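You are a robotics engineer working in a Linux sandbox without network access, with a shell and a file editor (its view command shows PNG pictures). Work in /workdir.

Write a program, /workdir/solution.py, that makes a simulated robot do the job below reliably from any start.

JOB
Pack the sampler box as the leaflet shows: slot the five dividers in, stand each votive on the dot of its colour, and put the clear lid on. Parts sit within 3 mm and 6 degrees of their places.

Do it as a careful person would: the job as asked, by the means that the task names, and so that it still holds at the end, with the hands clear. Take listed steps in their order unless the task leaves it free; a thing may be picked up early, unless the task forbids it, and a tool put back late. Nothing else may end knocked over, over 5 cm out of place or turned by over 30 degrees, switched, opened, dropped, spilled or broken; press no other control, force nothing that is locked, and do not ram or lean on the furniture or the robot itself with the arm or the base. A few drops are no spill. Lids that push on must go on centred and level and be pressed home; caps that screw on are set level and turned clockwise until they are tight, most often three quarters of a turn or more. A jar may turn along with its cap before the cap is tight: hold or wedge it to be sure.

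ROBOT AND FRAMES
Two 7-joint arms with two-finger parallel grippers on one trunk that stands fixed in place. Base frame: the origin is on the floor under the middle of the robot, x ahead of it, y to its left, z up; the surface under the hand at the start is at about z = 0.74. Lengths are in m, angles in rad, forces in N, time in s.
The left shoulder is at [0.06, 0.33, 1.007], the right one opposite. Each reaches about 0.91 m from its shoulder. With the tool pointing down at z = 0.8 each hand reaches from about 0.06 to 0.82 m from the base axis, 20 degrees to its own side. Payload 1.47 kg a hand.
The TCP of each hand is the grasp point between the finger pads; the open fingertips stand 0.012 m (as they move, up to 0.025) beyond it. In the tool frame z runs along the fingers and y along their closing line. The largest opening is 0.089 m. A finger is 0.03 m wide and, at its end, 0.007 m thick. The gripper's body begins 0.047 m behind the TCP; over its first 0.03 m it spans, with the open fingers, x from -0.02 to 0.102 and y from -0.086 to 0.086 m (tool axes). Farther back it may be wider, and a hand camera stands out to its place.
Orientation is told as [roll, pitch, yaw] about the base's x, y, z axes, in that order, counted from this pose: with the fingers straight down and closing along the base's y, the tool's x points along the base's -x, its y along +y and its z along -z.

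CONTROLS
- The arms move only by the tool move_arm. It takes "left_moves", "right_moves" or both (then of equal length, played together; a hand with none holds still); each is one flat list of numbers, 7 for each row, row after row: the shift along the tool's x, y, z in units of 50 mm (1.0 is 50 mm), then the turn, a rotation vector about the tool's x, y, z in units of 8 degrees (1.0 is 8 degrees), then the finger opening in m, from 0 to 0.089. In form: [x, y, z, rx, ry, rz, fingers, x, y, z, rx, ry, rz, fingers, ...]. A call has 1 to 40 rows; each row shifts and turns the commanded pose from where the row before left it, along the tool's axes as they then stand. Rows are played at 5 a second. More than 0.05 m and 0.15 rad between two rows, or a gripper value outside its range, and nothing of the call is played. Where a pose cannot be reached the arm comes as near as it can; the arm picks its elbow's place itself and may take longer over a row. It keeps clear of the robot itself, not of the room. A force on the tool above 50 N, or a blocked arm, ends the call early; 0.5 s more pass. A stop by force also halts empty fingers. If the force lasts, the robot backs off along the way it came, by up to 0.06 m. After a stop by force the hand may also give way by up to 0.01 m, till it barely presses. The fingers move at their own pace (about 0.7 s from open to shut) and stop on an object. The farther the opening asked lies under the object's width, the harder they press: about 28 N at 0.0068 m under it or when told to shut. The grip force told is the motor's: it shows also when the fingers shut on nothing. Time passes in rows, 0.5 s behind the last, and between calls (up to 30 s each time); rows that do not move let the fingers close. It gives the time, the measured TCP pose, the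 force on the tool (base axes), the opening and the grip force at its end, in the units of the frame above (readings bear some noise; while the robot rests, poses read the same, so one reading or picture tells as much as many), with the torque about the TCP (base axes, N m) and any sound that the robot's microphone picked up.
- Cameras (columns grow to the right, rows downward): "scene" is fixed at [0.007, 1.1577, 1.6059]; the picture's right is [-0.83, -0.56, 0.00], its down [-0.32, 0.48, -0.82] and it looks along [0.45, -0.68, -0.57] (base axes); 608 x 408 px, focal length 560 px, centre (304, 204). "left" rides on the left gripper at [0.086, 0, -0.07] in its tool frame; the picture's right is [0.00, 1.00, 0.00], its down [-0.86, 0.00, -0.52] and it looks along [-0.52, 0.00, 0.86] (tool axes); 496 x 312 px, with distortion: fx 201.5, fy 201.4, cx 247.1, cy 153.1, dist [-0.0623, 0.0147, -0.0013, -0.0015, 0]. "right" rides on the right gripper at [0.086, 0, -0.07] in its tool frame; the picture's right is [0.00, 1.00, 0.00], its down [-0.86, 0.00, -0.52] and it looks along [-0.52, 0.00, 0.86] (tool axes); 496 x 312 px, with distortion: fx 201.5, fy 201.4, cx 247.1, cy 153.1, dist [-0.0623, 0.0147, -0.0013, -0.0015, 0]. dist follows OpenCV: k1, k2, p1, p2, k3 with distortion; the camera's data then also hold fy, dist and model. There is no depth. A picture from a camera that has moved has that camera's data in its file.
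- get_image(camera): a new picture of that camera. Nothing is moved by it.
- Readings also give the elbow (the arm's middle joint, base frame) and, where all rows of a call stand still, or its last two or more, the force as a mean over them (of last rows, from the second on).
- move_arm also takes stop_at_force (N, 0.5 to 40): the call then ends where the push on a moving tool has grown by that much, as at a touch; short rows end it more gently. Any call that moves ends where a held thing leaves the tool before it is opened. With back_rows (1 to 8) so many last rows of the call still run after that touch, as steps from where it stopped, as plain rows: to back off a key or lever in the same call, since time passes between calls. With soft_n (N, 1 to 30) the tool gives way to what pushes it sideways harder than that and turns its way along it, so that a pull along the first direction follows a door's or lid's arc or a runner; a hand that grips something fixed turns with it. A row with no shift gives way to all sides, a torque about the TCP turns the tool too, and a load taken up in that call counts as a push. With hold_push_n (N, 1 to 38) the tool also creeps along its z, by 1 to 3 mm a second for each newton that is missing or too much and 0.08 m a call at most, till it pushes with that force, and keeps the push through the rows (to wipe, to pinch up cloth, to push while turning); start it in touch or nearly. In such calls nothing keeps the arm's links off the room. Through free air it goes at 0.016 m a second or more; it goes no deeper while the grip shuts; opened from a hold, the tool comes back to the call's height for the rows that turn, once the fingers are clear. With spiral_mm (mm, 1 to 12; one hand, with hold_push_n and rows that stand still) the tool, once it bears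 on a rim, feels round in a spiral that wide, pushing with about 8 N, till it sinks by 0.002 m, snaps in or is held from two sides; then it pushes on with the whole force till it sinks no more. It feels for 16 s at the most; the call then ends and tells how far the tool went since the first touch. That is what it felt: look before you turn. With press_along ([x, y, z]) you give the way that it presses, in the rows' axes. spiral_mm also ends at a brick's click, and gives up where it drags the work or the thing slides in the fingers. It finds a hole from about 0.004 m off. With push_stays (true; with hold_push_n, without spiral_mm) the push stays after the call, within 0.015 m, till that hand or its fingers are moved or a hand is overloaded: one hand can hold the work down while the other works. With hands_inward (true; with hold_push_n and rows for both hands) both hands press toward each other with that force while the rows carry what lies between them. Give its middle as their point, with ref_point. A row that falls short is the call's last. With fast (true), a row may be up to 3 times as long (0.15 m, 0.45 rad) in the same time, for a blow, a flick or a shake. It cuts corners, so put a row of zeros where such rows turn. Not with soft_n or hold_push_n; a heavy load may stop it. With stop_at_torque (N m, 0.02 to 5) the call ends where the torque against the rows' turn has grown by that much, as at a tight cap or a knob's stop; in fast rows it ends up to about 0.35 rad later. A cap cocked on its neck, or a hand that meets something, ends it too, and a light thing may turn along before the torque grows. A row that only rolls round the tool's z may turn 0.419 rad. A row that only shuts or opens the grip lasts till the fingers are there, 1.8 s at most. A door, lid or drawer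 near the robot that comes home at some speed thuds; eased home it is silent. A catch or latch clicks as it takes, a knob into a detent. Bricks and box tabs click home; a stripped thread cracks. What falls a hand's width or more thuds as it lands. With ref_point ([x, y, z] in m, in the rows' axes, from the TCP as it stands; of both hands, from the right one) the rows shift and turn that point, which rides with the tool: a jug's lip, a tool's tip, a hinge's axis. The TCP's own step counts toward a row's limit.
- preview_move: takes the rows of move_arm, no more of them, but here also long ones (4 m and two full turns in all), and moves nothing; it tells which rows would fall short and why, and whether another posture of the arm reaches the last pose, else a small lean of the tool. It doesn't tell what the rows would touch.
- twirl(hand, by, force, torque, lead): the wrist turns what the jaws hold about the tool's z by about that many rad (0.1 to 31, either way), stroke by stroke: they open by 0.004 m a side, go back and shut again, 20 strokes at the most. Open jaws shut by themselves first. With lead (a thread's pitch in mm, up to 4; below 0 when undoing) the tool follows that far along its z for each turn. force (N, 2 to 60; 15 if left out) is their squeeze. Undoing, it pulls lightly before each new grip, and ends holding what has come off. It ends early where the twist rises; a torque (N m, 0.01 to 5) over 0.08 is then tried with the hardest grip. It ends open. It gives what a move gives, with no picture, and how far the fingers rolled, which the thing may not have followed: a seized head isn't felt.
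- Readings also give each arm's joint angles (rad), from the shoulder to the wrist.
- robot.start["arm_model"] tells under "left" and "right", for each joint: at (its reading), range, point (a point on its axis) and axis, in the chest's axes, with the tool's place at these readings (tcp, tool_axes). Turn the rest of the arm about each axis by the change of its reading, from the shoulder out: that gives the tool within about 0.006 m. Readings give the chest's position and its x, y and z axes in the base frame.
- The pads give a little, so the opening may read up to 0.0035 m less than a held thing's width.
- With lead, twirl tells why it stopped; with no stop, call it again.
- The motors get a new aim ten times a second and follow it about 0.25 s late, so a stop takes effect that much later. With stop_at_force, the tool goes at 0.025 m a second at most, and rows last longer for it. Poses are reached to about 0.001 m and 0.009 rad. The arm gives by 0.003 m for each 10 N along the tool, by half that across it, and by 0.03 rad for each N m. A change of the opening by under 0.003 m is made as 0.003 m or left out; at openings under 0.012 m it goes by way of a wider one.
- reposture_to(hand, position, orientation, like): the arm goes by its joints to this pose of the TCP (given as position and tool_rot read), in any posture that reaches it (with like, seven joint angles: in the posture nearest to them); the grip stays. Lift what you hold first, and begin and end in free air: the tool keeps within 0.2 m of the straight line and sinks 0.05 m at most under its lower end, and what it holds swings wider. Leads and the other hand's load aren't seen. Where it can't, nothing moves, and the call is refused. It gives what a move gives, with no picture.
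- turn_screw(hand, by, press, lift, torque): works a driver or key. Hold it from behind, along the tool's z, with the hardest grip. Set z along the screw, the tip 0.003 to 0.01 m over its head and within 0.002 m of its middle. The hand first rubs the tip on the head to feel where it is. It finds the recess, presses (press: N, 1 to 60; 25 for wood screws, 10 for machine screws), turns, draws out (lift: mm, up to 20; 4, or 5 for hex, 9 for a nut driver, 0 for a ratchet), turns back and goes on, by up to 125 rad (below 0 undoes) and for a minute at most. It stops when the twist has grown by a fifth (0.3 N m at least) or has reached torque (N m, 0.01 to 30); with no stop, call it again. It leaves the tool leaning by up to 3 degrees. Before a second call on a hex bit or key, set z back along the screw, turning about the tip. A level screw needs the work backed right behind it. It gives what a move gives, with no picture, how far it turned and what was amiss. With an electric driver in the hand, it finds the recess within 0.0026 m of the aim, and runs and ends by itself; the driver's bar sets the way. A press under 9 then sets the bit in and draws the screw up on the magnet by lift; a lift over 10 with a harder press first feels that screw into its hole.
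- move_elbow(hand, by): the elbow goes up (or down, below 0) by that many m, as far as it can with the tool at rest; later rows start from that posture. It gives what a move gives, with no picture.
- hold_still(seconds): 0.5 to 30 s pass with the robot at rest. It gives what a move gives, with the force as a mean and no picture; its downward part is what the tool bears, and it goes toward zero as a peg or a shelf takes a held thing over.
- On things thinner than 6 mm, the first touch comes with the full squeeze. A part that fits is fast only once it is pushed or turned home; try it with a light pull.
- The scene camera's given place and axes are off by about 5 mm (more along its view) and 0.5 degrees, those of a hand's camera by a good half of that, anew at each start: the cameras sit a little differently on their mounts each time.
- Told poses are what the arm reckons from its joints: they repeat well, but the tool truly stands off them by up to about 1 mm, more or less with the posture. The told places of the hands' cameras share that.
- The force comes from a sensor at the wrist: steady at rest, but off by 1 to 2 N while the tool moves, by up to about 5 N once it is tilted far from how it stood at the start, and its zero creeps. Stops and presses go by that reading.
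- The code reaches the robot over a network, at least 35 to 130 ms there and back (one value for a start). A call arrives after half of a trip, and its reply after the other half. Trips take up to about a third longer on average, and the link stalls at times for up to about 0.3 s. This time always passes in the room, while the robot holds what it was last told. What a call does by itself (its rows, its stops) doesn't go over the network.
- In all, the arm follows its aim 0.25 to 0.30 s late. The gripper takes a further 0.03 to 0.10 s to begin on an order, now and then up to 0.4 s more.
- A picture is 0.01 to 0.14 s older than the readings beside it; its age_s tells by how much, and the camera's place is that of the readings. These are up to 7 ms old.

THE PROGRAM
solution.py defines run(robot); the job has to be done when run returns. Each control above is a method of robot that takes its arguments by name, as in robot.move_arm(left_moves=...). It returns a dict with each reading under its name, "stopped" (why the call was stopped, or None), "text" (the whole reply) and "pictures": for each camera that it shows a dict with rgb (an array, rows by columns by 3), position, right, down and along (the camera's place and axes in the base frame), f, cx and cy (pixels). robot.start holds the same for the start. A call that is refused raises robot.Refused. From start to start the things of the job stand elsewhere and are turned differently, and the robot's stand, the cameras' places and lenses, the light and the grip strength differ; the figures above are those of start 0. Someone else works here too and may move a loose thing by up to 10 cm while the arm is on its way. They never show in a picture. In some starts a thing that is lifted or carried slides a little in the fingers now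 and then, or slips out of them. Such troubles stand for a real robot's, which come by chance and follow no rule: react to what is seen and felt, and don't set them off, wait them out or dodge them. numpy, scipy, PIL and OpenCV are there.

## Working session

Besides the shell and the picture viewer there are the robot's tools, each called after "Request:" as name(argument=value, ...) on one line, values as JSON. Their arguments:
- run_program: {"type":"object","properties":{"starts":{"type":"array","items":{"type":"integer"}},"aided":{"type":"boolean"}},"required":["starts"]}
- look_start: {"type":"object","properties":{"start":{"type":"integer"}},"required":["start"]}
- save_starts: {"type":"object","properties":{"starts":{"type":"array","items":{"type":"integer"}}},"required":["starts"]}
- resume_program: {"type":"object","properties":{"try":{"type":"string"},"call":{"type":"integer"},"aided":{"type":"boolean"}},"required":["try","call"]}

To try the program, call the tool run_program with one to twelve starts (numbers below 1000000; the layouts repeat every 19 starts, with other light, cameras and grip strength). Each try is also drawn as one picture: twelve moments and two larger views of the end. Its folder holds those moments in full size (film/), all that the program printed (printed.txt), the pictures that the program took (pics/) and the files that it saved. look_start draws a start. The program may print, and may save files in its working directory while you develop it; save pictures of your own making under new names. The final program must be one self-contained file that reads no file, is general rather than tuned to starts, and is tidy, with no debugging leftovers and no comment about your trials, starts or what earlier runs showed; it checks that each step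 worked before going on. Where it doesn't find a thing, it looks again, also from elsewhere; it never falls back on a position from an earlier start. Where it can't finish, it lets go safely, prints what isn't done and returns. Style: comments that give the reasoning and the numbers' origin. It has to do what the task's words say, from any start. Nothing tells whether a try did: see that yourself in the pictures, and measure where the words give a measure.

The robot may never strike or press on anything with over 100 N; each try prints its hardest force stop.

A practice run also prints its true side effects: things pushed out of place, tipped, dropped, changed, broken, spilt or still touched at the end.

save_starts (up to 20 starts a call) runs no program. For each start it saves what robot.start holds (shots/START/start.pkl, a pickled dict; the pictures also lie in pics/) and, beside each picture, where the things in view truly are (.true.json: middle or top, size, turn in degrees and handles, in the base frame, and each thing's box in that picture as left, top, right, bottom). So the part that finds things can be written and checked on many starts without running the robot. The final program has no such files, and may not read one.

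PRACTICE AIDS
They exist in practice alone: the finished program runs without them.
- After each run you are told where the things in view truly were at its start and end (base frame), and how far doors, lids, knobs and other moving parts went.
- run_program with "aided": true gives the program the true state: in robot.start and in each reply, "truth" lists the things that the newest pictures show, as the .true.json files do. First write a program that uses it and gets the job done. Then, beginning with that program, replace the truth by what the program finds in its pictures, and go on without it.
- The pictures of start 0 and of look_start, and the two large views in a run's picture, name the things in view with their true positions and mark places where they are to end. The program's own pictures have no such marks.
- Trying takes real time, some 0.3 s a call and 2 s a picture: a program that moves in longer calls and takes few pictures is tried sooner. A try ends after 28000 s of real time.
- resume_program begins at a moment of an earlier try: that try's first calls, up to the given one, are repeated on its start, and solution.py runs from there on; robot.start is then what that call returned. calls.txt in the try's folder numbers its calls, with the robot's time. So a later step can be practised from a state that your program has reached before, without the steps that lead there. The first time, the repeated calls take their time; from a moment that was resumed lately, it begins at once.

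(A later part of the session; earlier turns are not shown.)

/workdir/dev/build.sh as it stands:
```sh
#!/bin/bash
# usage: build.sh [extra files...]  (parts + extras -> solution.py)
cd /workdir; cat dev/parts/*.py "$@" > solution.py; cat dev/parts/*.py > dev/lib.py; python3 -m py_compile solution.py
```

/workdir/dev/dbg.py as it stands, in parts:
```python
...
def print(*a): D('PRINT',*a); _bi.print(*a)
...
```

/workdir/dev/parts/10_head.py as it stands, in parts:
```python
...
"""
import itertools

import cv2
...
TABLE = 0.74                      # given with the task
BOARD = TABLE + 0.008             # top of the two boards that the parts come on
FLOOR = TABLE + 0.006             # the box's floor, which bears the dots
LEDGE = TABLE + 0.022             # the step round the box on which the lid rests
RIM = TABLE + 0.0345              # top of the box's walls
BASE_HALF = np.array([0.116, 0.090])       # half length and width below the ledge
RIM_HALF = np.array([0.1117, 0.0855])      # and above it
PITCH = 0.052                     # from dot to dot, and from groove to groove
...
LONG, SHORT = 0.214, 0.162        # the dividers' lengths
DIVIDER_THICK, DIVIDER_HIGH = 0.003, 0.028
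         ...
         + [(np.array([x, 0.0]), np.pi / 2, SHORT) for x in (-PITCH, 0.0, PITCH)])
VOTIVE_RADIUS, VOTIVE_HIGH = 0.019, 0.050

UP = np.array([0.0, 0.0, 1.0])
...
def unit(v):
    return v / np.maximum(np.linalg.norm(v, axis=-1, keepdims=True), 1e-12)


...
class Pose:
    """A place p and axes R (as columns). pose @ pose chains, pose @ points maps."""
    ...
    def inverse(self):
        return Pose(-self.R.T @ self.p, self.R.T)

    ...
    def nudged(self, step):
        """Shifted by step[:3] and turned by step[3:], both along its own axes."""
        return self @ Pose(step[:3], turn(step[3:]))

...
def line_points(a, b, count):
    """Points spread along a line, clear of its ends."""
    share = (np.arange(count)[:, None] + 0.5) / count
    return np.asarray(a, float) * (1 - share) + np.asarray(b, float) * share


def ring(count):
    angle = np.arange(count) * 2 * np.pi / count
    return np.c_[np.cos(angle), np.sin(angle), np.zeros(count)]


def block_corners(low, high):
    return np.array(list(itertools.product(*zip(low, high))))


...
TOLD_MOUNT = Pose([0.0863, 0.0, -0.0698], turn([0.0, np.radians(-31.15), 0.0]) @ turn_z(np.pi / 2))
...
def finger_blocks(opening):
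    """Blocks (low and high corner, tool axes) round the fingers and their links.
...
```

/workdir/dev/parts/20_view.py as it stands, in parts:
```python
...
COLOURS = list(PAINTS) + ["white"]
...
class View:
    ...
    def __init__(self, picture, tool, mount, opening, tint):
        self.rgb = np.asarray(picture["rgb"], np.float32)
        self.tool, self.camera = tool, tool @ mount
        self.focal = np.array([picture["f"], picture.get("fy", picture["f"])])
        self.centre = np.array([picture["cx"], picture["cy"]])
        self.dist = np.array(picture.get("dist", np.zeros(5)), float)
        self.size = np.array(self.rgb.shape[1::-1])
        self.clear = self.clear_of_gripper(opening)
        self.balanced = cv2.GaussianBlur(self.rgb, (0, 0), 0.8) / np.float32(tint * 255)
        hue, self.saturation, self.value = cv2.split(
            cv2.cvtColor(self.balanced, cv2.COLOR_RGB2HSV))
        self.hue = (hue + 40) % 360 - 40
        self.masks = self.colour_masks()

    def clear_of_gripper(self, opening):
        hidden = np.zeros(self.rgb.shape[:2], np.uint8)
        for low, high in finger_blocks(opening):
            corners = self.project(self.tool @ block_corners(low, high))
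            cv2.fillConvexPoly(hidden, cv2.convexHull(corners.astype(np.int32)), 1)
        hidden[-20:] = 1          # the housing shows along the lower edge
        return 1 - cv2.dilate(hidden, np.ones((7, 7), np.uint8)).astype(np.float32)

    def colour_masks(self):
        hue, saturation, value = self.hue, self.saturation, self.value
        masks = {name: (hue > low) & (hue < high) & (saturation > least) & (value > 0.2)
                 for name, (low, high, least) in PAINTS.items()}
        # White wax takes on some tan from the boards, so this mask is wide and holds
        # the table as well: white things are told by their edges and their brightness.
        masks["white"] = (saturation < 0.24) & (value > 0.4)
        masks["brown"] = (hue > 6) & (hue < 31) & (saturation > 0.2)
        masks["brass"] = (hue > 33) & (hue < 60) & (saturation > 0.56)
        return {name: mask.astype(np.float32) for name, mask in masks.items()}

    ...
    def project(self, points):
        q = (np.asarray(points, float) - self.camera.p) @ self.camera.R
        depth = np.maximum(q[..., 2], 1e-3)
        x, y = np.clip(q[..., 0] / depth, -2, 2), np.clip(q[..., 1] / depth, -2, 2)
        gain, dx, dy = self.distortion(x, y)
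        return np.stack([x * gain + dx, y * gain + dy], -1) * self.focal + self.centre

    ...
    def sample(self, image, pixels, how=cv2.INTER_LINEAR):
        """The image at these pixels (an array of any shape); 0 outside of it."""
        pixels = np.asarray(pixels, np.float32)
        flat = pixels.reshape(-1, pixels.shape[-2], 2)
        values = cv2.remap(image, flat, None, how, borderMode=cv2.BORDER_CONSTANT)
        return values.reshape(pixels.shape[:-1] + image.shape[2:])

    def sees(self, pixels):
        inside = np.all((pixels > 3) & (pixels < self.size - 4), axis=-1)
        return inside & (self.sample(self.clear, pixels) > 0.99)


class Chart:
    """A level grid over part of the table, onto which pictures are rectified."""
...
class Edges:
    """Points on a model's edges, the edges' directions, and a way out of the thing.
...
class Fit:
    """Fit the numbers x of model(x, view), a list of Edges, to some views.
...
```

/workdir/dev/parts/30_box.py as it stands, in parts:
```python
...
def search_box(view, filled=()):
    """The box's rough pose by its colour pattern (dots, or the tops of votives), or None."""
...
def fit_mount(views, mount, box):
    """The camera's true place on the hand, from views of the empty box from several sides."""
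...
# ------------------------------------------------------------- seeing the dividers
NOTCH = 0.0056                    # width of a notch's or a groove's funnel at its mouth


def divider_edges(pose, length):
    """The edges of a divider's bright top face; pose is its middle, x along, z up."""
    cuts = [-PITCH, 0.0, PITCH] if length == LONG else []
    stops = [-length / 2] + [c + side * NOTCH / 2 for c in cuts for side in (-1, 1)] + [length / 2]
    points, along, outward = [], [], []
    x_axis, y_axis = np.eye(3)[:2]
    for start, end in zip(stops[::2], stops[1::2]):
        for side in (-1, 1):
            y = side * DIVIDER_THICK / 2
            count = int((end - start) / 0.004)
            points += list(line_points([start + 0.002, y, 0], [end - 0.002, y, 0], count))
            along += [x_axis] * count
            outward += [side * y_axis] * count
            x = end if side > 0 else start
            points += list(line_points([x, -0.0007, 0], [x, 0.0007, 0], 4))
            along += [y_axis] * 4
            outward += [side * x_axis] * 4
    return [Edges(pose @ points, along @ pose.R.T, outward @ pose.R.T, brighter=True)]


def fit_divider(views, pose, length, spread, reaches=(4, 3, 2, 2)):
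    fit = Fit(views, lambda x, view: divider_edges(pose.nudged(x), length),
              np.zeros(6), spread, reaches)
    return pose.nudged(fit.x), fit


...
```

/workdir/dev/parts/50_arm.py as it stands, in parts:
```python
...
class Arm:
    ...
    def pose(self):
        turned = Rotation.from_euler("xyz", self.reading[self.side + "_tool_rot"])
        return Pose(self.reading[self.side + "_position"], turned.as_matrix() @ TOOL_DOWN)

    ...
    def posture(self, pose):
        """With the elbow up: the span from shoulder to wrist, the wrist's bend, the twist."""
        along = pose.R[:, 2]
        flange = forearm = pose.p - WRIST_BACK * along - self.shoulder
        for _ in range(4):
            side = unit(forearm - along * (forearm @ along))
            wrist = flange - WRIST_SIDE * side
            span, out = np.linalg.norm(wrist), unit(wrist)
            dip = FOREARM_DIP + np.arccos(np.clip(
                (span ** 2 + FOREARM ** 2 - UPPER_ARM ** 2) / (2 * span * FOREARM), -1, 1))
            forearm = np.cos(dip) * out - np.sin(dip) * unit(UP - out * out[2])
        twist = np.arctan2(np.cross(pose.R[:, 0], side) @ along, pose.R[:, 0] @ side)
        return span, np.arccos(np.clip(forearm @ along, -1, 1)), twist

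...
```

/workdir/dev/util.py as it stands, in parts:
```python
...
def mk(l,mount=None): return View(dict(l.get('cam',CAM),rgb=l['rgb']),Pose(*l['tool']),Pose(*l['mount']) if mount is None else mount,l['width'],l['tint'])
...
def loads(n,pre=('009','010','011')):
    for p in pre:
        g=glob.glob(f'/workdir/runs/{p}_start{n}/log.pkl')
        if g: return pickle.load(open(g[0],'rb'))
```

View /workdir/v/a.png

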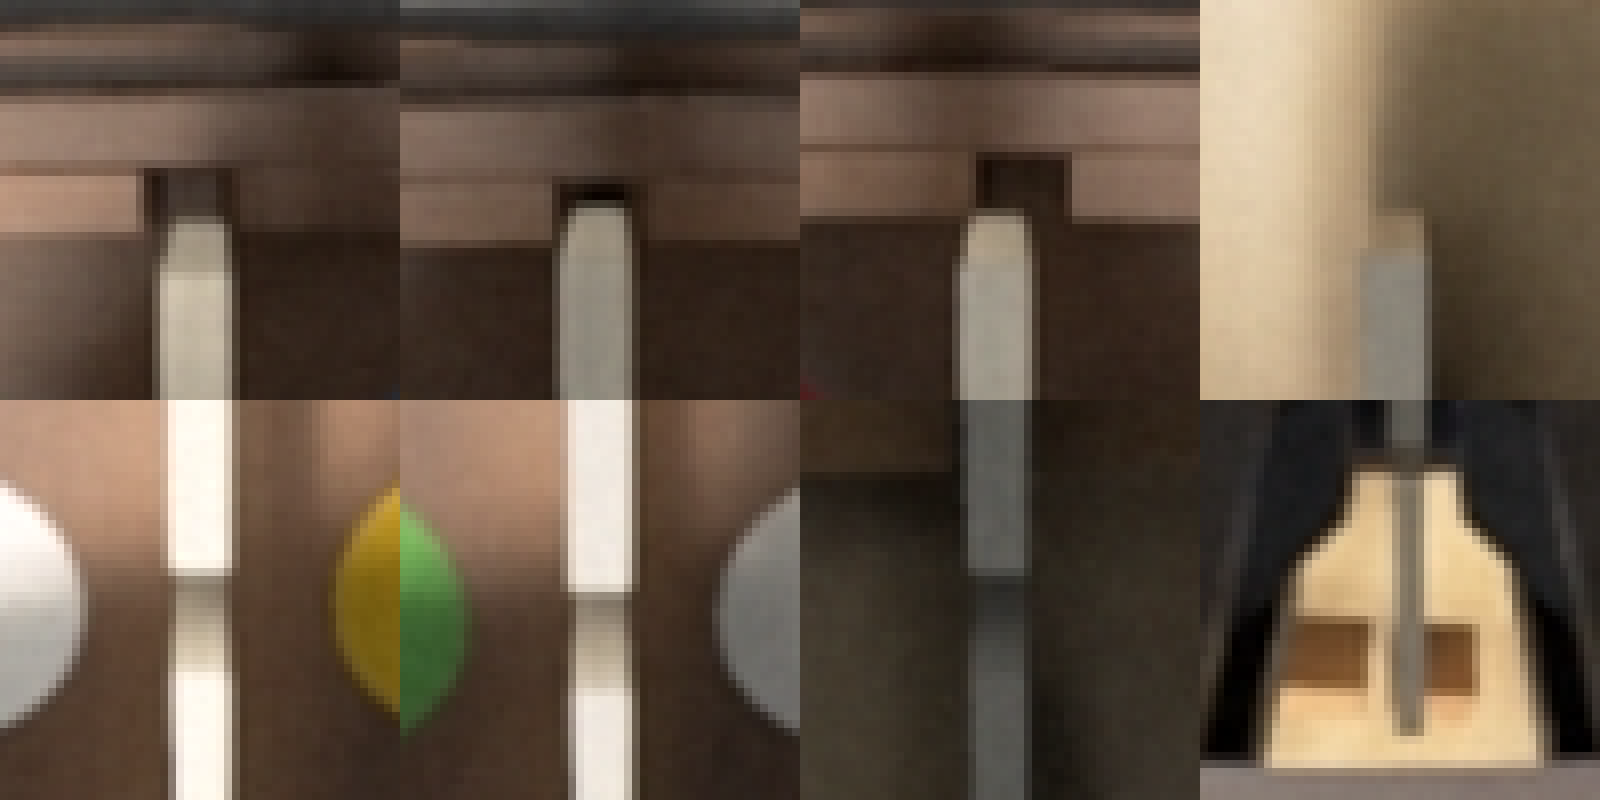

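```bash
cd /workdir; python3 - <<'E'
p='dev/parts/10_head.py'; s=open(p).read()
s=s.replace("FLOOR = TABLE + 0.006 ","FLOOR = TABLE + 0.007 ").replace("LEDGE = TABLE + 0.022 ","LEDGE = TABLE + 0.020 ").replace("RIM = TABLE + 0.0345 ","RIM = TABLE + 0.0348 ")
s=s.replace("[0.1117, 0.0855])      #","[0.1121, 0.0861])      #")
s=s.replace('''VOTIVE_RADIUS, VOTIVE_HIGH = 0.019, 0.050
''','''VOTIVE_RADIUS, VOTIVE_HIGH, WICK = 0.019, 0.050, 0.007
LID_HIGH = 0.0505                 # the lid is as long and as wide as the box's base
KNOB_RADIUS, KNOB_HIGH = 0.012, 0.0235
LEAFLET_WIDE, LEAFLET_HIGH, LEAFLET_SLOPE = 0.42, 0.297, np.radians(56)
''')
s=s.replace("import itertools\n","import copy\nimport itertools\n")
open(p,'w').write(s)

p='dev/parts/20_view.py'; s=open(p).read()
s=s.replace('''        self.clear = self.clear_of_gripper(opening)
''','''        self.clear = np.ones(self.rgb.shape[:2], np.float32)
        self.clear[-22:] = 0          # the gripper's housing shows along the lower edge
        self.clear = self.without([tool @ block_corners(*block) for block in finger_blocks(opening)]).clear
''')
a=s.index('    def clear_of_gripper'); b=s.index('    def colour_masks')
s=s[:a]+'''    def without(self, hulls):
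        """This view with the convex things with these corner points masked out."""
        hidden = np.zeros(self.clear.shape, np.uint8)
        for corners in hulls:
            if np.min((corners - self.camera.p) @ self.camera.R[:, 2]) > 0.005:
                outline = cv2.convexHull(np.round(self.project(corners)).astype(np.int32))
                cv2.fillConvexPoly(hidden, outline, 1)
        view = copy.copy(self)
        view.clear = self.clear * (1 - cv2.dilate(hidden, np.ones((5, 5), np.uint8)))
        return view

'''+s[b:]
s=s.replace('''        masks["brown"] =''','''        least = self.balanced.min(2)
        around = cv2.medianBlur(np.uint8(np.clip(least[::4, ::4], 0, 1) * 255), 31) / np.float32(255)
        masks["bright"] = masks["white"] & (least > 1.12 * cv2.resize(around, least.shape[::-1]))
        masks["brown"] =''')
open(p,'w').write(s)

p='dev/parts/30_box.py'; s=open(p).read()
a=s.index('def divider_edges'); b=s.index('def fit_divider')
s=s[:a]+'''def divider_hull(pose, length):
    return pose @ block_corners([-length / 2, -DIVIDER_THICK / 2, -DIVIDER_HIGH],
                                [length / 2, DIVIDER_THICK / 2, 0.0])


def divider_edges(pose, length, eye):
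    """The sides and the ends of a divider's bright top face, as seen from eye.

    pose is that face's middle, with x along it and z up. Seen from beyond an end and in
    line with it, the end's face is as bright as the top, so its lower corner is the edge.
    """
    cuts = [-PITCH, 0.0, PITCH] if length == LONG else []
    stops = [-length / 2] + [c + side * NOTCH / 2 for c in cuts for side in (-1, 1)] + [length / 2]
    x_axis, y_axis = pose.R.T[:2]
    edges = []
    for side in (-1, 1):
        y = side * DIVIDER_THICK / 2
        points = [line_points([start + 0.002, y, 0], [end - 0.002, y, 0], int((end - start) / 0.004))
                  for start, end in zip(stops[::2], stops[1::2])]
        edges.append(Edges(pose @ np.concatenate(points), x_axis, side * y_axis, brighter=True))
    for side, ends in ((-1, stops[::2]), (1, stops[1::2])):
        points = []
        for x in ends:
            face_on = abs(x) == length / 2 and side * eye[0] > length / 2 and abs(eye[1]) < 0.008
            z = -(DIVIDER_HIGH - CORNER) * face_on
            points.append(line_points([x, -0.0007, z], [x, 0.0007, z], 4))
        edges.append(Edges(pose @ np.concatenate(points), y_axis, side * x_axis, brighter=True))
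    return edges


'''+s[b:]
s=s.replace("lambda x, view: divider_edges(pose.nudged(x), length),\n              np.zeros(6)","lambda x, view: divider_edges(pose.nudged(x), length, pose.inverse() @ view.camera.p),\n              np.zeros(6)")
s=s.replace("funnel at its mouth\n","funnel at its mouth\nCORNER = 0.003                    # the lower corners are rounded by about this much\n")
open(p,'w').write(s)

p='dev/parts/50_arm.py'; s=open(p).read()
s=s.replace('''        return span, np.arccos(np.clip(forearm @ along, -1, 1)), twist''','''        return span, np.arccos(np.clip(forearm @ along, -1, 1)) * np.sign(side @ out), twist''')
open(p,'w').write(s)
E
cat > dev/parts/40_votive.py <<'E'
# -------------------------------------------------------------- seeing the votives
def axes_along(axis, hint=(1.0, 0.1, 0.0)):
    """Axes whose z is this axis and whose x points toward the hint."""
    x = unit(hint - axis * (axis @ hint))
    return np.c_[x, np.cross(axis, x), axis]


class Votive:
    """A votive's colour, its middle, and its axis, which points to the wick."""

    def __init__(self, colour, middle, axis=UP):
        self.colour, self.middle, self.axis = colour, np.array(middle, float), np.array(axis, float)

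    def moved(self, pose):
        return Votive(self.colour, pose @ self.middle, pose.R @ self.axis)

    @property
    def top(self):
        return self.middle + self.axis * VOTIVE_HIGH / 2

    @property
    def upright(self):
        return self.axis[2] > np.cos(0.2)

    def rings(self, count, heights, hint=(1.0, 0.1, 0.0)):
        frame = Pose(self.middle, axes_along(self.axis, hint))
        return np.concatenate([frame @ (VOTIVE_RADIUS * ring(count) + z * UP) for z in heights])

    def hull(self):
        return self.rings(16, (-VOTIVE_HIGH / 2, VOTIVE_HIGH / 2))

    def cloud(self):
        return np.r_[self.rings(32, np.linspace(-0.5, 0.5, 6) * VOTIVE_HIGH), [self.top + WICK * self.axis]]

    def edges(self, view):
        """The outline: two tangents, and of each end's rim the arc that joins them."""
        to_eye = view.camera.p - self.middle
        axes = axes_along(self.axis, to_eye)
        touch = min(VOTIVE_RADIUS / (to_eye @ axes[:, 0]), 1.0)     # cosine of the tangents' place
        circle = ring(28)
        outward = circle @ axes.T
        edges = []
        for end in (-1, 1):
            face_shows = end * (to_eye @ self.axis) > VOTIVE_HIGH / 2
            shown = circle[:, 0] <= touch if face_shows else circle[:, 0] > touch
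            points = self.middle + VOTIVE_RADIUS * outward + end * self.axis * VOTIVE_HIGH / 2
            edges.append(Edges(points, np.cross(self.axis, outward), unit(points - self.middle),
                               self.colour, shown=shown))
        side_shows = np.linalg.norm(np.cross(unit(to_eye), self.axis)) > 0.25
        for side in (-1, 1):
            out = axes @ [touch, side * np.sqrt(1 - touch ** 2), 0]
            middle, span = self.middle + VOTIVE_RADIUS * out, self.axis * VOTIVE_HIGH / 2
            edges.append(Edges(line_points(middle - span, middle + span, 8), self.axis, out,
                               self.colour, shown=side_shows))
        return edges


def in_front(view, votive, others):
    """The view without those of the other votives that could hide this one."""
    distance = np.linalg.norm(votive.middle - view.camera.p)
    return view.without([other.hull() for other in others
                         if 0.02 < np.linalg.norm(other.middle - votive.middle) < 0.2
                         and np.linalg.norm(other.middle - view.camera.p) < distance])


def fit_votive(views, guess, spread, error=0.008):
    """Fit a votive's place and axis; spread is for x, y, z and two angles of tilt."""
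    axes = axes_along(guess.axis)

    def votive(x):
        return Votive(guess.colour, guess.middle + x[:3], unit(axes @ [x[3], x[4], 1.0]))

    nearest = min(np.linalg.norm(view.camera.p - guess.middle) for view in views)
    reach = max(error * views[0].focal[0] / nearest, 2.0)
    fit = Fit(views, lambda x, view: votive(x).edges(view), np.zeros(5), spread,
              [*np.geomspace(reach, 2.0, 4)])
    return votive(fit.x), fit


STANDING = [0.01, 0.01, 0.004, 1e-6, 1e-6]
TOPPLED = [0.01, 0.01, 0.005, 0.5, 0.5]


def fit_any_votive(views, colour, place):
    """The best fit of a votive near this place, standing or toppled in any direction."""
    best = fit_votive(views, Votive(colour, [*place[:2], TABLE + 0.029]), STANDING)
    if best[1].support > 0.85:
        return best
    # A toppled votive lies flat or leans on something: 70 degrees is near enough to both.
    for direction in ring(8):
        guess = Votive(colour, [*place[:2], TABLE + 0.024], unit(direction + 0.36 * UP))
        votive, fit = fit_votive(views, guess, TOPPLED)
        if fit.support > best[1].support + (0.1 if best[0].upright else 0.0) and not votive.upright:
            best = votive, fit
    return best


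def votive_hints(views, chart):
    """(colour, place) of the patches that could be votives, the likeliest first.

    Whether it stands or lies, a votive fills a disc at 28 mm above the table.
    """
    points = chart.points(TABLE + 0.028)
    pixels = [view.project(points) for view in views]
    seen = [view.sees(p) for view, p in zip(views, pixels)]
    hints = []
    for colour in COLOURS:
        mask = "bright" if colour == "white" else colour
        share = sum(view.sample(view.masks[mask], p) * s for view, p, s in zip(views, pixels, seen))
        share = ndimage.gaussian_filter(share / np.maximum(sum(seen), 1), 0.011 / chart.step)
        peaks = (share > 0.35) & (share == ndimage.maximum_filter(share, round(0.03 / chart.step)))
        hints += [(share[i, j] - (colour == "white"), colour, points[i, j]) for i, j in np.argwhere(peaks)]
    return [hint[1:] for hint in sorted(hints, key=lambda hint: -hint[0])]


E
dev/build.sh; cd dev; cat > t1.py <<'E'
from util import *
import time
def truthv(n):
    out=[]
    for l in loads(n):
        for t in l['truth']:
            if t['name']=='votive' and not any(np.allclose(t['centre'],o['centre'],atol=0.003) for o in out): out.append(t)
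    return out
def leftviews(n):
    L=loads(n)
    if len(L)>8:
        views=[mk(l,TOLD_MOUNT) for l in L[3:7]]; box=search_box(views[0]); mount,box,fit=fit_mount(views,TOLD_MOUNT,box)
    else: mount=TOLD_MOUNT; box=search_box(mk(L[3]))
    return [mk(l,mount) for l in L[:7]],box
if __name__=='__main__':
  for n in map(int,sys.argv[1:]):
    views,box=leftviews(n); tr=truthv(n); t=time.time(); views=views[:4]
    hints=votive_hints(views,Chart([0.25,-0.1],[0.98,0.72],0.003))
    print('start',n,len(hints),len(tr))
    for c,p in hints:
        if np.all(np.abs(box.inverse()@p)[:2]<BASE_HALF): continue
        vs=[v for v in views if v.sees(v.project(p[None]))[0]]
        if not vs: continue
        v,f=fit_any_votive(vs,c,p)
        k=min(tr,key=lambda t:np.linalg.norm(np.array(t['centre'])-v.middle)); e=(v.middle-k['centre'])*1e3
        print('  ',c,len(vs),np.round(v.middle*1e3),'tilt %.0f'%np.degrees(np.arccos(v.axis[2])),'sup %.2f n %d'%(f.support,f.count),(np.round(e,1),k['tilt']) if np.linalg.norm(e)<20 else '--')
    print(time.time()-t)
E
python3 t1.py 1 2
```

```text
start 1 147 10
   purple 2 [730. 161. 767.] tilt 0 sup 0.67 n 59 (array([ 2.2,  0.1, -6.1]), 0)
   red 3 [784. 295. 753.] tilt 81 sup 0.58 n 63 --
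   green 3 [510. 272. 770.] tilt 0 sup 0.56 n 74 (array([ 0.8,  2. , -3. ]), 0)
   green 3 [511. 205. 770.] tilt 0 sup 0.55 n 63 (array([ 1.5,  1.7, -2.5]), 0)
   purple 3 [511. 138. 771.] tilt 0 sup 0.49 n 65 (array([ 1.9,  1.5, -2.2]), 0)
   yellow 3 [645. 138. 789.] tilt 0 sup 0.36 n 36 (array([ 1.9,  2.2, 16.1]), 0)
   yellow 3 [578. 138. 768.] tilt 0 sup 0.39 n 45 --
   red 3 [575. 271. 769.] tilt 0 sup 0.59 n 69 (array([-1. ,  0.6, -4.1]), 0)
   blue 2 [644. 205. 768.] tilt 0 sup 0.44 n 39 (array([ 1.4,  1.6, -5.1]), 0)
   blue 3 [645. 273. 770.] tilt 0 sup 0.53 n 53 (array([ 1.9,  2.8, -3. ]), 0)
   white 1 [296. -95. 771.] tilt 0 sup 0.15 n 6 --
   white 1 [296. -93. 771.] tilt 0 sup 0.12 n 5 --
   white 1 [297. -92. 772.] tilt 0 sup 0.12 n 5 --
   white 1 [305. -86. 762.] tilt 81 sup 0.16 n 7 --
   white 1 [298. -95. 772.] tilt 0 sup 0.12 n 5 --
   white 1 [299. -80. 764.] tilt 57 sup 0.15 n 6 --
   white 1 [304. -82. 764.] tilt 92 sup 0.15 n 6 --
   white 1 [313. -95. 759.] tilt 94 sup 0.14 n 6 --
   white 1 [316. -95. 760.] tilt 65 sup 0.16 n 7 --
   white 1 [307. -94. 769.] tilt 0 sup 0.00 n 0 --
   white 1 [306. -91. 769.] tilt 0 sup 0.02 n 1 --
   white 1 [309. -85. 762.] tilt 68 sup 0.14 n 4 --
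   white 1 [304. -81. 765.] tilt 75 sup 0.14 n 6 --
   white 1 [314. -87. 768.] tilt 0 sup 0.05 n 2 --
   white 1 [312. -78. 768.] tilt 0 sup 0.02 n 1 --
   white 1 [311. -98. 769.] tilt 0 sup 0.02 n 1 --
   white 1 [316. -90. 760.] tilt 81 sup 0.14 n 6 --
   white 1 [309. -95. 769.] tilt 0 sup 0.02 n 1 --
   white 1 [311. -88. 761.] tilt 77 sup 0.14 n 6 --
   white 1 [319. -88. 762.] tilt 58 sup 0.11 n 5 --
   white 1 [315. -89. 769.] tilt 0 sup 0.05 n 2 --
   white 1 [308. -84. 764.] tilt 83 sup 0.14 n 6 --
   white 1 [315. -86. 768.] tilt 0 sup 0.05 n 2 --
   white 1 [ 313. -100.  769.] tilt 0 sup 0.00 n 0 --
   white 1 [312. -92. 761.] tilt 63 sup 0.14 n 6 --
   white 1 [314. -91. 762.] tilt 60 sup 0.14 n 6 --
   white 1 [317. -90. 761.] tilt 58 sup 0.16 n 7 --
   white 1 [316. -88. 764.] tilt 72 sup 0.14 n 6 --
   white 1 [311. -83. 764.] tilt 71 sup 0.14 n 6 --
   white 1 [320. -88. 769.] tilt 0 sup 0.07 n 3 --
   white 1 [310. -82. 765.] tilt 82 sup 0.16 n 7 --
   white 1 [315. -76. 763.] tilt 78 sup 0.14 n 4 --
   white 1 [ 316. -100.  769.] tilt 0 sup 0.02 n 1 --
   white 1 [320. -98. 768.] tilt 0 sup 0.05 n 2 --
   white 1 [319. -93. 768.] tilt 0 sup 0.02 n 1 --
   white 1 [313. -93. 770.] tilt 0 sup 0.02 n 1 --
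   white 1 [313. -85. 764.] tilt 68 sup 0.11 n 3 --
   white 1 [318. -87. 764.] tilt 74 sup 0.11 n 5 --
   white 1 [314. -85. 764.] tilt 76 sup 0.18 n 8 --
   white 1 [317. -85. 770.] tilt 0 sup 0.05 n 2 --
   white 1 [317. -85. 770.] tilt 0 sup 0.05 n 2 --
   white 1 [316. -73. 769.] tilt 0 sup 0.00 n 0 --
   white 1 [318. -91. 760.] tilt 58 sup 0.14 n 6 --
   white 1 [ 322. -102.  769.] tilt 0 sup 0.05 n 2 --
   white 1 [320. -87. 763.] tilt 79 sup 0.11 n 5 --
   white 1 [314. -86. 764.] tilt 69 sup 0.14 n 6 --
   white 1 [ 324. -101.  769.] tilt 0 sup 0.05 n 2 --
   white 1 [319. -85. 769.] tilt 0 sup 0.00 n 0 --
   white 1 [319. -85. 765.] tilt 75 sup 0.18 n 8 --
   white 1 [319. -79. 769.] tilt 0 sup 0.00 n 0 --
   white 1 [319. -76. 769.] tilt 0 sup 0.00 n 0 --
   white 1 [315. -74. 770.] tilt 0 sup 0.02 n 1 --
   white 1 [316. -99. 771.] tilt 0 sup 0.05 n 2 --
   white 1 [ 322. -100.  770.] tilt 0 sup 0.02 n 1 --
   white 1 [322. -87. 763.] tilt 83 sup 0.11 n 5 --
   white 1 [321. -91. 769.] tilt 0 sup 0.02 n 1 --
   white 1 [321. -86. 764.] tilt 59 sup 0.11 n 5 --
   white 1 [321. -85. 766.] tilt 75 sup 0.11 n 5 --
   white 1 [319. -85. 770.] tilt 0 sup 0.02 n 1 --
   white 1 [322. -82. 767.] tilt 72 sup 0.11 n 5 --
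   white 1 [318. -81. 767.] tilt 76 sup 0.11 n 5 --
   white 1 [322. -73. 769.] tilt 0 sup 0.00 n 0 --
   white 1 [319. -70. 770.] tilt 0 sup 0.02 n 1 --
   white 1 [ 325. -100.  769.] tilt 0 sup 0.00 n 0 --
   white 1 [325. -97. 769.] tilt 0 sup 0.00 n 0 --
   white 1 [323. -95. 770.] tilt 0 sup 0.02 n 1 --
   white 1 [323. -95. 770.] tilt 0 sup 0.05 n 2 --
   white 1 [324. -86. 765.] tilt 63 sup 0.14 n 6 --
   white 1 [320. -84. 765.] tilt 76 sup 0.16 n 7 --
   white 1 [324. -83. 766.] tilt 78 sup 0.11 n 5 --
   white 1 [320. -84. 771.] tilt 0 sup 0.02 n 1 --
   white 1 [325. -76. 769.] tilt 0 sup 0.00 n 0 --
   white 1 [325. -73. 769.] tilt 0 sup 0.00 n 0 --
   white 1 [325. -70. 769.] tilt 0 sup 0.00 n 0 --
   white 1 [324. -57. 767.] tilt 0 sup 0.05 n 2 --
   white 1 [ 328. -100.  769.] tilt 0 sup 0.00 n 0 --
   white 1 [328. -97. 769.] tilt 0 sup 0.00 n 0 --
   white 1 [323. -96. 771.] tilt 0 sup 0.02 n 1 --
   white 1 [328. -91. 769.] tilt 0 sup 0.00 n 0 --
   white 1 [328. -88. 769.] tilt 0 sup 0.00 n 0 --
   white 1 [328. -85. 769.] tilt 0 sup 0.00 n 0 --
   white 1 [328. -82. 769.] tilt 0 sup 0.00 n 0 --
   white 1 [328. -79. 769.] tilt 0 sup 0.00 n 0 --
   white 1 [328. -76. 769.] tilt 0 sup 0.00 n 0 --
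   white 1 [328. -73. 769.] tilt 0 sup 0.00 n 0 --
   white 1 [327. -58. 767.] tilt 0 sup 0.05 n 2 --
   white 1 [333. -64. 766.] tilt 0 sup 0.09 n 4 --
   white 1 [335. -66. 768.] tilt 0 sup 0.05 n 2 --
   white 1 [ 331. -100.  769.] tilt 0 sup 0.00 n 0 --
   white 1 [325. -96. 770.] tilt 0 sup 0.02 n 1 --
   white 1 [331. -94. 769.] tilt 0 sup 0.00 n 0 --
   white 1 [323. -85. 764.] tilt 58 sup 0.11 n 5 --
   white 1 [323. -85. 765.] tilt 82 sup 0.16 n 7 --
   white 1 [331. -85. 769.] tilt 0 sup 0.00 n 0 --
   white 1 [331. -82. 769.] tilt 0 sup 0.00 n 0 --
   white 1 [331. -79. 769.] tilt 0 sup 0.00 n 0 --
   white 1 [336. -77. 768.] tilt 0 sup 0.02 n 1 --
   white 1 [336. -74. 768.] tilt 0 sup 0.02 n 1 --
   white 1 [333. -60. 766.] tilt 0 sup 0.05 n 2 --
   white 1 [328. -57. 768.] tilt 0 sup 0.05 n 2 --
   white 1 [327. -53. 769.] tilt 0 sup 0.07 n 3 --
   white 1 [854. 214. 762.] tilt 76 sup 0.52 n 23 --
   white 2 [715. 659. 766.] tilt 89 sup 0.44 n 36 --
   white 1 [255. 551. 763.] tilt 82 sup 0.41 n 18 --
   white 1 [401. 649. 764.] tilt 59 sup 0.43 n 19 --
   white 1 [840.  52. 766.] tilt 58 sup 0.50 n 21 --
   white 1 [990. 191. 757.] tilt 83 sup 0.48 n 20 --
   white 2 [515. 553. 769.] tilt 95 sup 0.31 n 27 --
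   white 1 [277. 602. 764.] tilt 72 sup 0.57 n 21 --
   white 1 [241. 640. 767.] tilt 48 sup 0.45 n 20 --
   white 3 [653.  77. 775.] tilt 0 sup 0.23 n 30 --
   white 1 [307. 725. 758.] tilt 98 sup 0.46 n 17 --
   white 3 [705. 371. 764.] tilt 0 sup 0.80 n 73 (array([ 1.5,  3.6, -0.8]), 0)
   white 2 [573. 195. 771.] tilt 33 sup 0.56 n 40 (array([-3.4, -8.5, -2.1]), 0)
   white 1 [251.  -3. 763.] tilt 38 sup 0.36 n 15 --
   white 2 [263. 231. 765.] tilt 0 sup 0.09 n 8 --
   white 1 [ 791. -104.  766.] tilt 40 sup 0.43 n 12 --
   white 1 [977. 719. 764.] tilt 77 sup 0.34 n 15 --
   white 2 [562. 517. 762.] tilt 0 sup 0.17 n 15 --
   white 2 [638. -85. 789.] tilt 89 sup 0.29 n 25 --
   white 1 [344. 572. 764.] tilt 39 sup 0.50 n 14 --
   white 3 [533. 343. 777.] tilt 73 sup 0.20 n 27 --
   white 3 [624. -41. 759.] tilt 0 sup 0.17 n 22 --
   white 2 [592. 675. 776.] tilt 0 sup 0.18 n 16 --
   white 2 [251.  73. 762.] tilt 37 sup 0.34 n 30 --
   white 3 [467. 144. 769.] tilt 0 sup 0.23 n 25 --
   white 2 [742. 568. 751.] tilt 92 sup 0.31 n 27 --
   white 4 [431. 227. 757.] tilt 0 sup 0.09 n 15 --
   white 2 [213. 408. 741.] tilt 82 sup 0.34 n 30 --
53.01220917701721
start 2 44 12
   yellow 1 [822. 197. 761.] tilt 73 sup 0.84 n 37 (array([ 2.9, -1.6, -7.5]), 47)
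   purple 1 [782. 117. 760.] tilt 0 sup 0.95 n 42 (array([  6. ,  -8.2, -12.8]), 0)
   green 3 [557. 269. 769.] tilt 0 sup 0.75 n 87 (array([-2.7, -1.2, -4.4]), 0)
   green 2 [557. 200. 768.] tilt 0 sup 0.89 n 78 (array([-2.9, -2.7, -5.4]), 0)
   red 2 [679. 406. 763.] tilt 0 sup 0.56 n 49 (array([ 0.7,  0.6, -2.5]), 0)
   yellow 3 [628. 136. 772.] tilt 0 sup 0.53 n 55 (array([ 0.6,  0.1, -1.1]), 0)
   purple 3 [560. 135. 771.] tilt 0 sup 0.63 n 73 (array([-0.4, -0.7, -2.1]), 0)
   blue 2 [694. 203. 770.] tilt 0 sup 0.59 n 52 (array([ 0.1, -0.1, -3.3]), 0)
   red 3 [627. 270. 770.] tilt 0 sup 0.66 n 66 (array([-0.2, -0.1, -2.7]), 0)
   blue 3 [694. 270. 769.] tilt 0 sup 0.65 n 65 (array([ 0. , -0.2, -3.8]), 0)
   white 1 [283. 542. 764.] tilt 56 sup 0.41 n 18 --
   white 1 [863.  51. 761.] tilt 62 sup 0.36 n 15 --
   white 1 [306. -84. 765.] tilt 54 sup 0.34 n 15 --
   white 1 [894. 222. 766.] tilt 77 sup 0.52 n 23 --
   white 2 [511. 546. 767.] tilt 101 sup 0.33 n 26 --
   white 2 [736. 672. 749.] tilt 83 sup 0.54 n 38 --
   white 3 [428. -27. 744.] tilt 89 sup 0.26 n 34 --
   white 2 [282.  86. 761.] tilt 54 sup 0.37 n 28 --
   white 1 [287.  39. 765.] tilt 85 sup 0.32 n 14 --
   white 2 [724. -95. 770.] tilt 66 sup 0.36 n 24 --
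   white 2 [781. 263. 782.] tilt 0 sup 0.67 n 48 (array([ 2. , -0.1,  8.6]), 0)
   white 3 [648.  75. 754.] tilt 49 sup 0.42 n 55 --
   white 1 [395. 657. 766.] tilt 61 sup 0.64 n 14 --
   white 2 [272. 185. 752.] tilt 89 sup 0.25 n 22 --
   white 2 [625. 192. 770.] tilt 32 sup 0.53 n 38 (array([ -2.5, -11. ,  -2.7]), 0)
   white 3 [311. 169. 763.] tilt 0 sup 0.08 n 9 --
   white 2 [717.  76. 750.] tilt 55 sup 0.46 n 39 --
   white 1 [ 833. -104.  767.] tilt 0 sup 0.30 n 13 --
   white 3 [641. 329. 760.] tilt 84 sup 0.35 n 46 --
   white 2 [783. 553. 767.] tilt 62 sup 0.23 n 12 --
   white 2 [639. 645. 789.] tilt 63 sup 0.45 n 40 --
   white 3 [503.  96. 749.] tilt 0 sup 0.15 n 20 --
   white 2 [533. 485. 765.] tilt 0 sup 0.16 n 14 --
   white 3 [505. 178. 771.] tilt 79 sup 0.21 n 26 --
   white 2 [722. 564. 753.] tilt 59 sup 0.22 n 19 --
   white 2 [369. 464. 758.] tilt 61 sup 0.20 n 18 --
   white 2 [457. 653. 762.] tilt 55 sup 0.55 n 47 --
19.576875925064087
```

```bash
cd /workdir/dev; wc -l parts/*.py *.py build.sh; cat build.sh; cat parts/10_head.py
```

```text
  169 parts/10_head.py
  198 parts/20_view.py
  139 parts/30_box.py
  115 parts/40_votive.py
  185 parts/50_arm.py
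   37 base.py
   36 core.py
   39 dbg.py
   45 exp1.py
   17 exp2.py
   20 exp3.py
  806 lib.py
   36 m1.py
   30 m2.py
   18 m3.py
   27 t1.py
   12 tile.py
   24 util.py
    3 build.sh
 1956 total
#!/bin/bash
# usage: build.sh [extra files...]  (parts + extras -> solution.py)
cd /workdir; cat dev/parts/*.py "$@" > solution.py; cat dev/parts/*.py > dev/lib.py; python3 -m py_compile solution.py
"""Pack the votive sampler: five dividers, twelve votives, the clear lid.

Everything is found with the two hand cameras. A rough place comes from colours or
bright lines; a model of the thing's edges is then fitted to the pictures. Before a
part is set in, one picture shows both the part in the fingers and the box, so that
the errors of the arm and of the camera's mount cancel. Every step is looked at
afterwards, and the next step is chosen from what is seen.

Lengths are in m and angles in rad, in the base frame unless a comment says otherwise.
"""
import copy
import itertools

import cv2
import numpy as np
from scipy import ndimage
from scipy.spatial.transform import Rotation

# ---------------------------------------------------------------- the things' sizes
# All of these were measured in rectified close-up pictures of the parts.
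TABLE = 0.74                      # given with the task
BOARD = TABLE + 0.008             # top of the two boards that the parts come on
FLOOR = TABLE + 0.007             # the box's floor, which bears the dots
LEDGE = TABLE + 0.020             # the step round the box on which the lid rests
RIM = TABLE + 0.0348              # top of the box's walls
BASE_HALF = np.array([0.116, 0.090])       # half length and width below the ledge
RIM_HALF = np.array([0.1121, 0.0861])      # and above it
PITCH = 0.052                     # from dot to dot, and from groove to groove
DOT_RADIUS = 0.014
# The leaflet's rows, in its order. The pattern is the same after half a turn.
PATTERN = (("blue", "green", "yellow", "red"),
           ("purple", "white", "white", "purple"),
           ("red", "yellow", "green", "blue"))
CELLS = [(np.array([(i - 1.5) * PITCH, (j - 1) * PITCH]), colour)
         for j, row in enumerate(PATTERN) for i, colour in enumerate(row)]
LONG, SHORT = 0.214, 0.162        # the dividers' lengths
DIVIDER_THICK, DIVIDER_HIGH = 0.003, 0.028
# Middle, direction and length of each divider in the box. The long ones are notched
# from above and the short ones from below, so the long ones go in first.
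SLOTS = ([(np.array([0.0, y]), 0.0, LONG) for y in (-PITCH / 2, PITCH / 2)]
         + [(np.array([x, 0.0]), np.pi / 2, SHORT) for x in (-PITCH, 0.0, PITCH)])
VOTIVE_RADIUS, VOTIVE_HIGH, WICK = 0.019, 0.050, 0.007
LID_HIGH = 0.0505                 # the lid is as long and as wide as the box's base
KNOB_RADIUS, KNOB_HIGH = 0.012, 0.0235
LEAFLET_WIDE, LEAFLET_HIGH, LEAFLET_SLOPE = 0.42, 0.297, np.radians(56)

UP = np.array([0.0, 0.0, 1.0])
TOOL_DOWN = np.diag([-1.0, 1.0, -1.0])     # the tool's axes at roll = pitch = yaw = 0


class Trouble(Exception):
    """A step did not go as planned; the caller looks again and tries anew."""


# ------------------------------------------------------------------------ geometry
def unit(v):
    return v / np.maximum(np.linalg.norm(v, axis=-1, keepdims=True), 1e-12)


def wrap(angle, period=2 * np.pi):
    return (angle + period / 2) % period - period / 2


def turn(vector):
    return cv2.Rodrigues(np.array(vector, float))[0]


def turn_z(angle):
    return turn([0.0, 0.0, angle])


def turn_between(a, b):
    """The shortest turn that takes the unit vector a to b."""
    across = np.cross(a, b)
    return turn(unit(across) * np.arctan2(np.linalg.norm(across), a @ b))


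def heading(angle):
    return np.array([np.cos(angle), np.sin(angle), 0.0])


class Pose:
    """A place p and axes R (as columns). pose @ pose chains, pose @ points maps."""

    def __init__(self, p=(0.0, 0.0, 0.0), R=np.eye(3)):
        self.p, self.R = np.array(p, float), np.array(R, float)

    def __matmul__(self, other):
        if isinstance(other, Pose):
            return Pose(self.p + self.R @ other.p, self.R @ other.R)
        return np.asarray(other, float) @ self.R.T + self.p

    def inverse(self):
        return Pose(-self.R.T @ self.p, self.R.T)

    def shifted(self, by):
        return Pose(self.p + by, self.R)

    def at_height(self, z):
        return Pose([self.p[0], self.p[1], z], self.R)

    def nudged(self, step):
        """Shifted by step[:3] and turned by step[3:], both along its own axes."""
        return self @ Pose(step[:3], turn(step[3:]))

    def step_to(self, other):
        between = self.inverse() @ other
        return np.r_[between.p, Rotation.from_matrix(between.R).as_rotvec()]

    @property
    def yaw(self):
        return np.arctan2(self.R[1, 0], self.R[0, 0])


def flat_pose(x, y, yaw, z=0.0):
    return Pose([x, y, z], turn_z(yaw))


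def line_points(a, b, count):
    """Points spread along a line, clear of its ends."""
    share = (np.arange(count)[:, None] + 0.5) / count
    return np.asarray(a, float) * (1 - share) + np.asarray(b, float) * share


def ring(count):
    angle = np.arange(count) * 2 * np.pi / count
    return np.c_[np.cos(angle), np.sin(angle), np.zeros(count)]


def block_corners(low, high):
    return np.array(list(itertools.product(*zip(low, high))))


# --------------------------------------------------------------------- the gripper
WIDE_OPEN = 0.089
# Where a hand's camera is told to sit: the task's figures, with the further digit that
# the pictures' data give. Its true place is measured at the start.
TOLD_MOUNT = Pose([0.0863, 0.0, -0.0698], turn([0.0, np.radians(-31.15), 0.0]) @ turn_z(np.pi / 2))


def tip_reach(opening):
    """How far the fingertips stand beyond the TCP (felt on the table at these openings)."""
    return np.interp(opening, [0.0, 0.02, 0.036, 0.046, 0.06, 0.089],
                     [0.0245, 0.0256, 0.0248, 0.0237, 0.0211, 0.0125])


def finger_blocks(opening):
    """Blocks (low and high corner, tool axes) round the fingers and their links.

    Felt against the table's edge: a finger is 7 mm thick for its last 6 mm only, then
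    14 mm, and 40 mm above the tip its link runs outward at 45 degrees.
    """
    half, tip = opening / 2, tip_reach(opening)
    one_side = [([-0.015, half, tip - 0.006], [0.015, half + 0.007, tip]),
                ([-0.015, half, tip - 0.040], [0.015, half + 0.0142, tip - 0.006]),
                ([-0.016, half, tip - 0.050], [0.016, half + 0.024, tip - 0.040]),
                ([-0.019, half, tip - 0.080], [0.019, half + 0.042, tip - 0.050])]
    other_side = [([lo[0], -hi[1], lo[2]], [hi[0], -lo[1], hi[2]]) for lo, hi in one_side]
    return np.array(one_side + other_side)


# The body's first 30 mm as the task gives them, with the camera's bar split off, then
# the housing and the wrist as the scene camera shows them, taken generously.
BODY_BLOCKS = np.array([([-0.020, -0.086, -0.080], [0.020, 0.086, -0.047]),
                        ([0.0, -0.020, -0.110], [0.104, 0.020, -0.047]),
                        ([-0.040, -0.060, -0.170], [0.060, 0.060, -0.075]),
                        ([-0.075, -0.050, -0.300], [0.050, 0.050, -0.115])])
```

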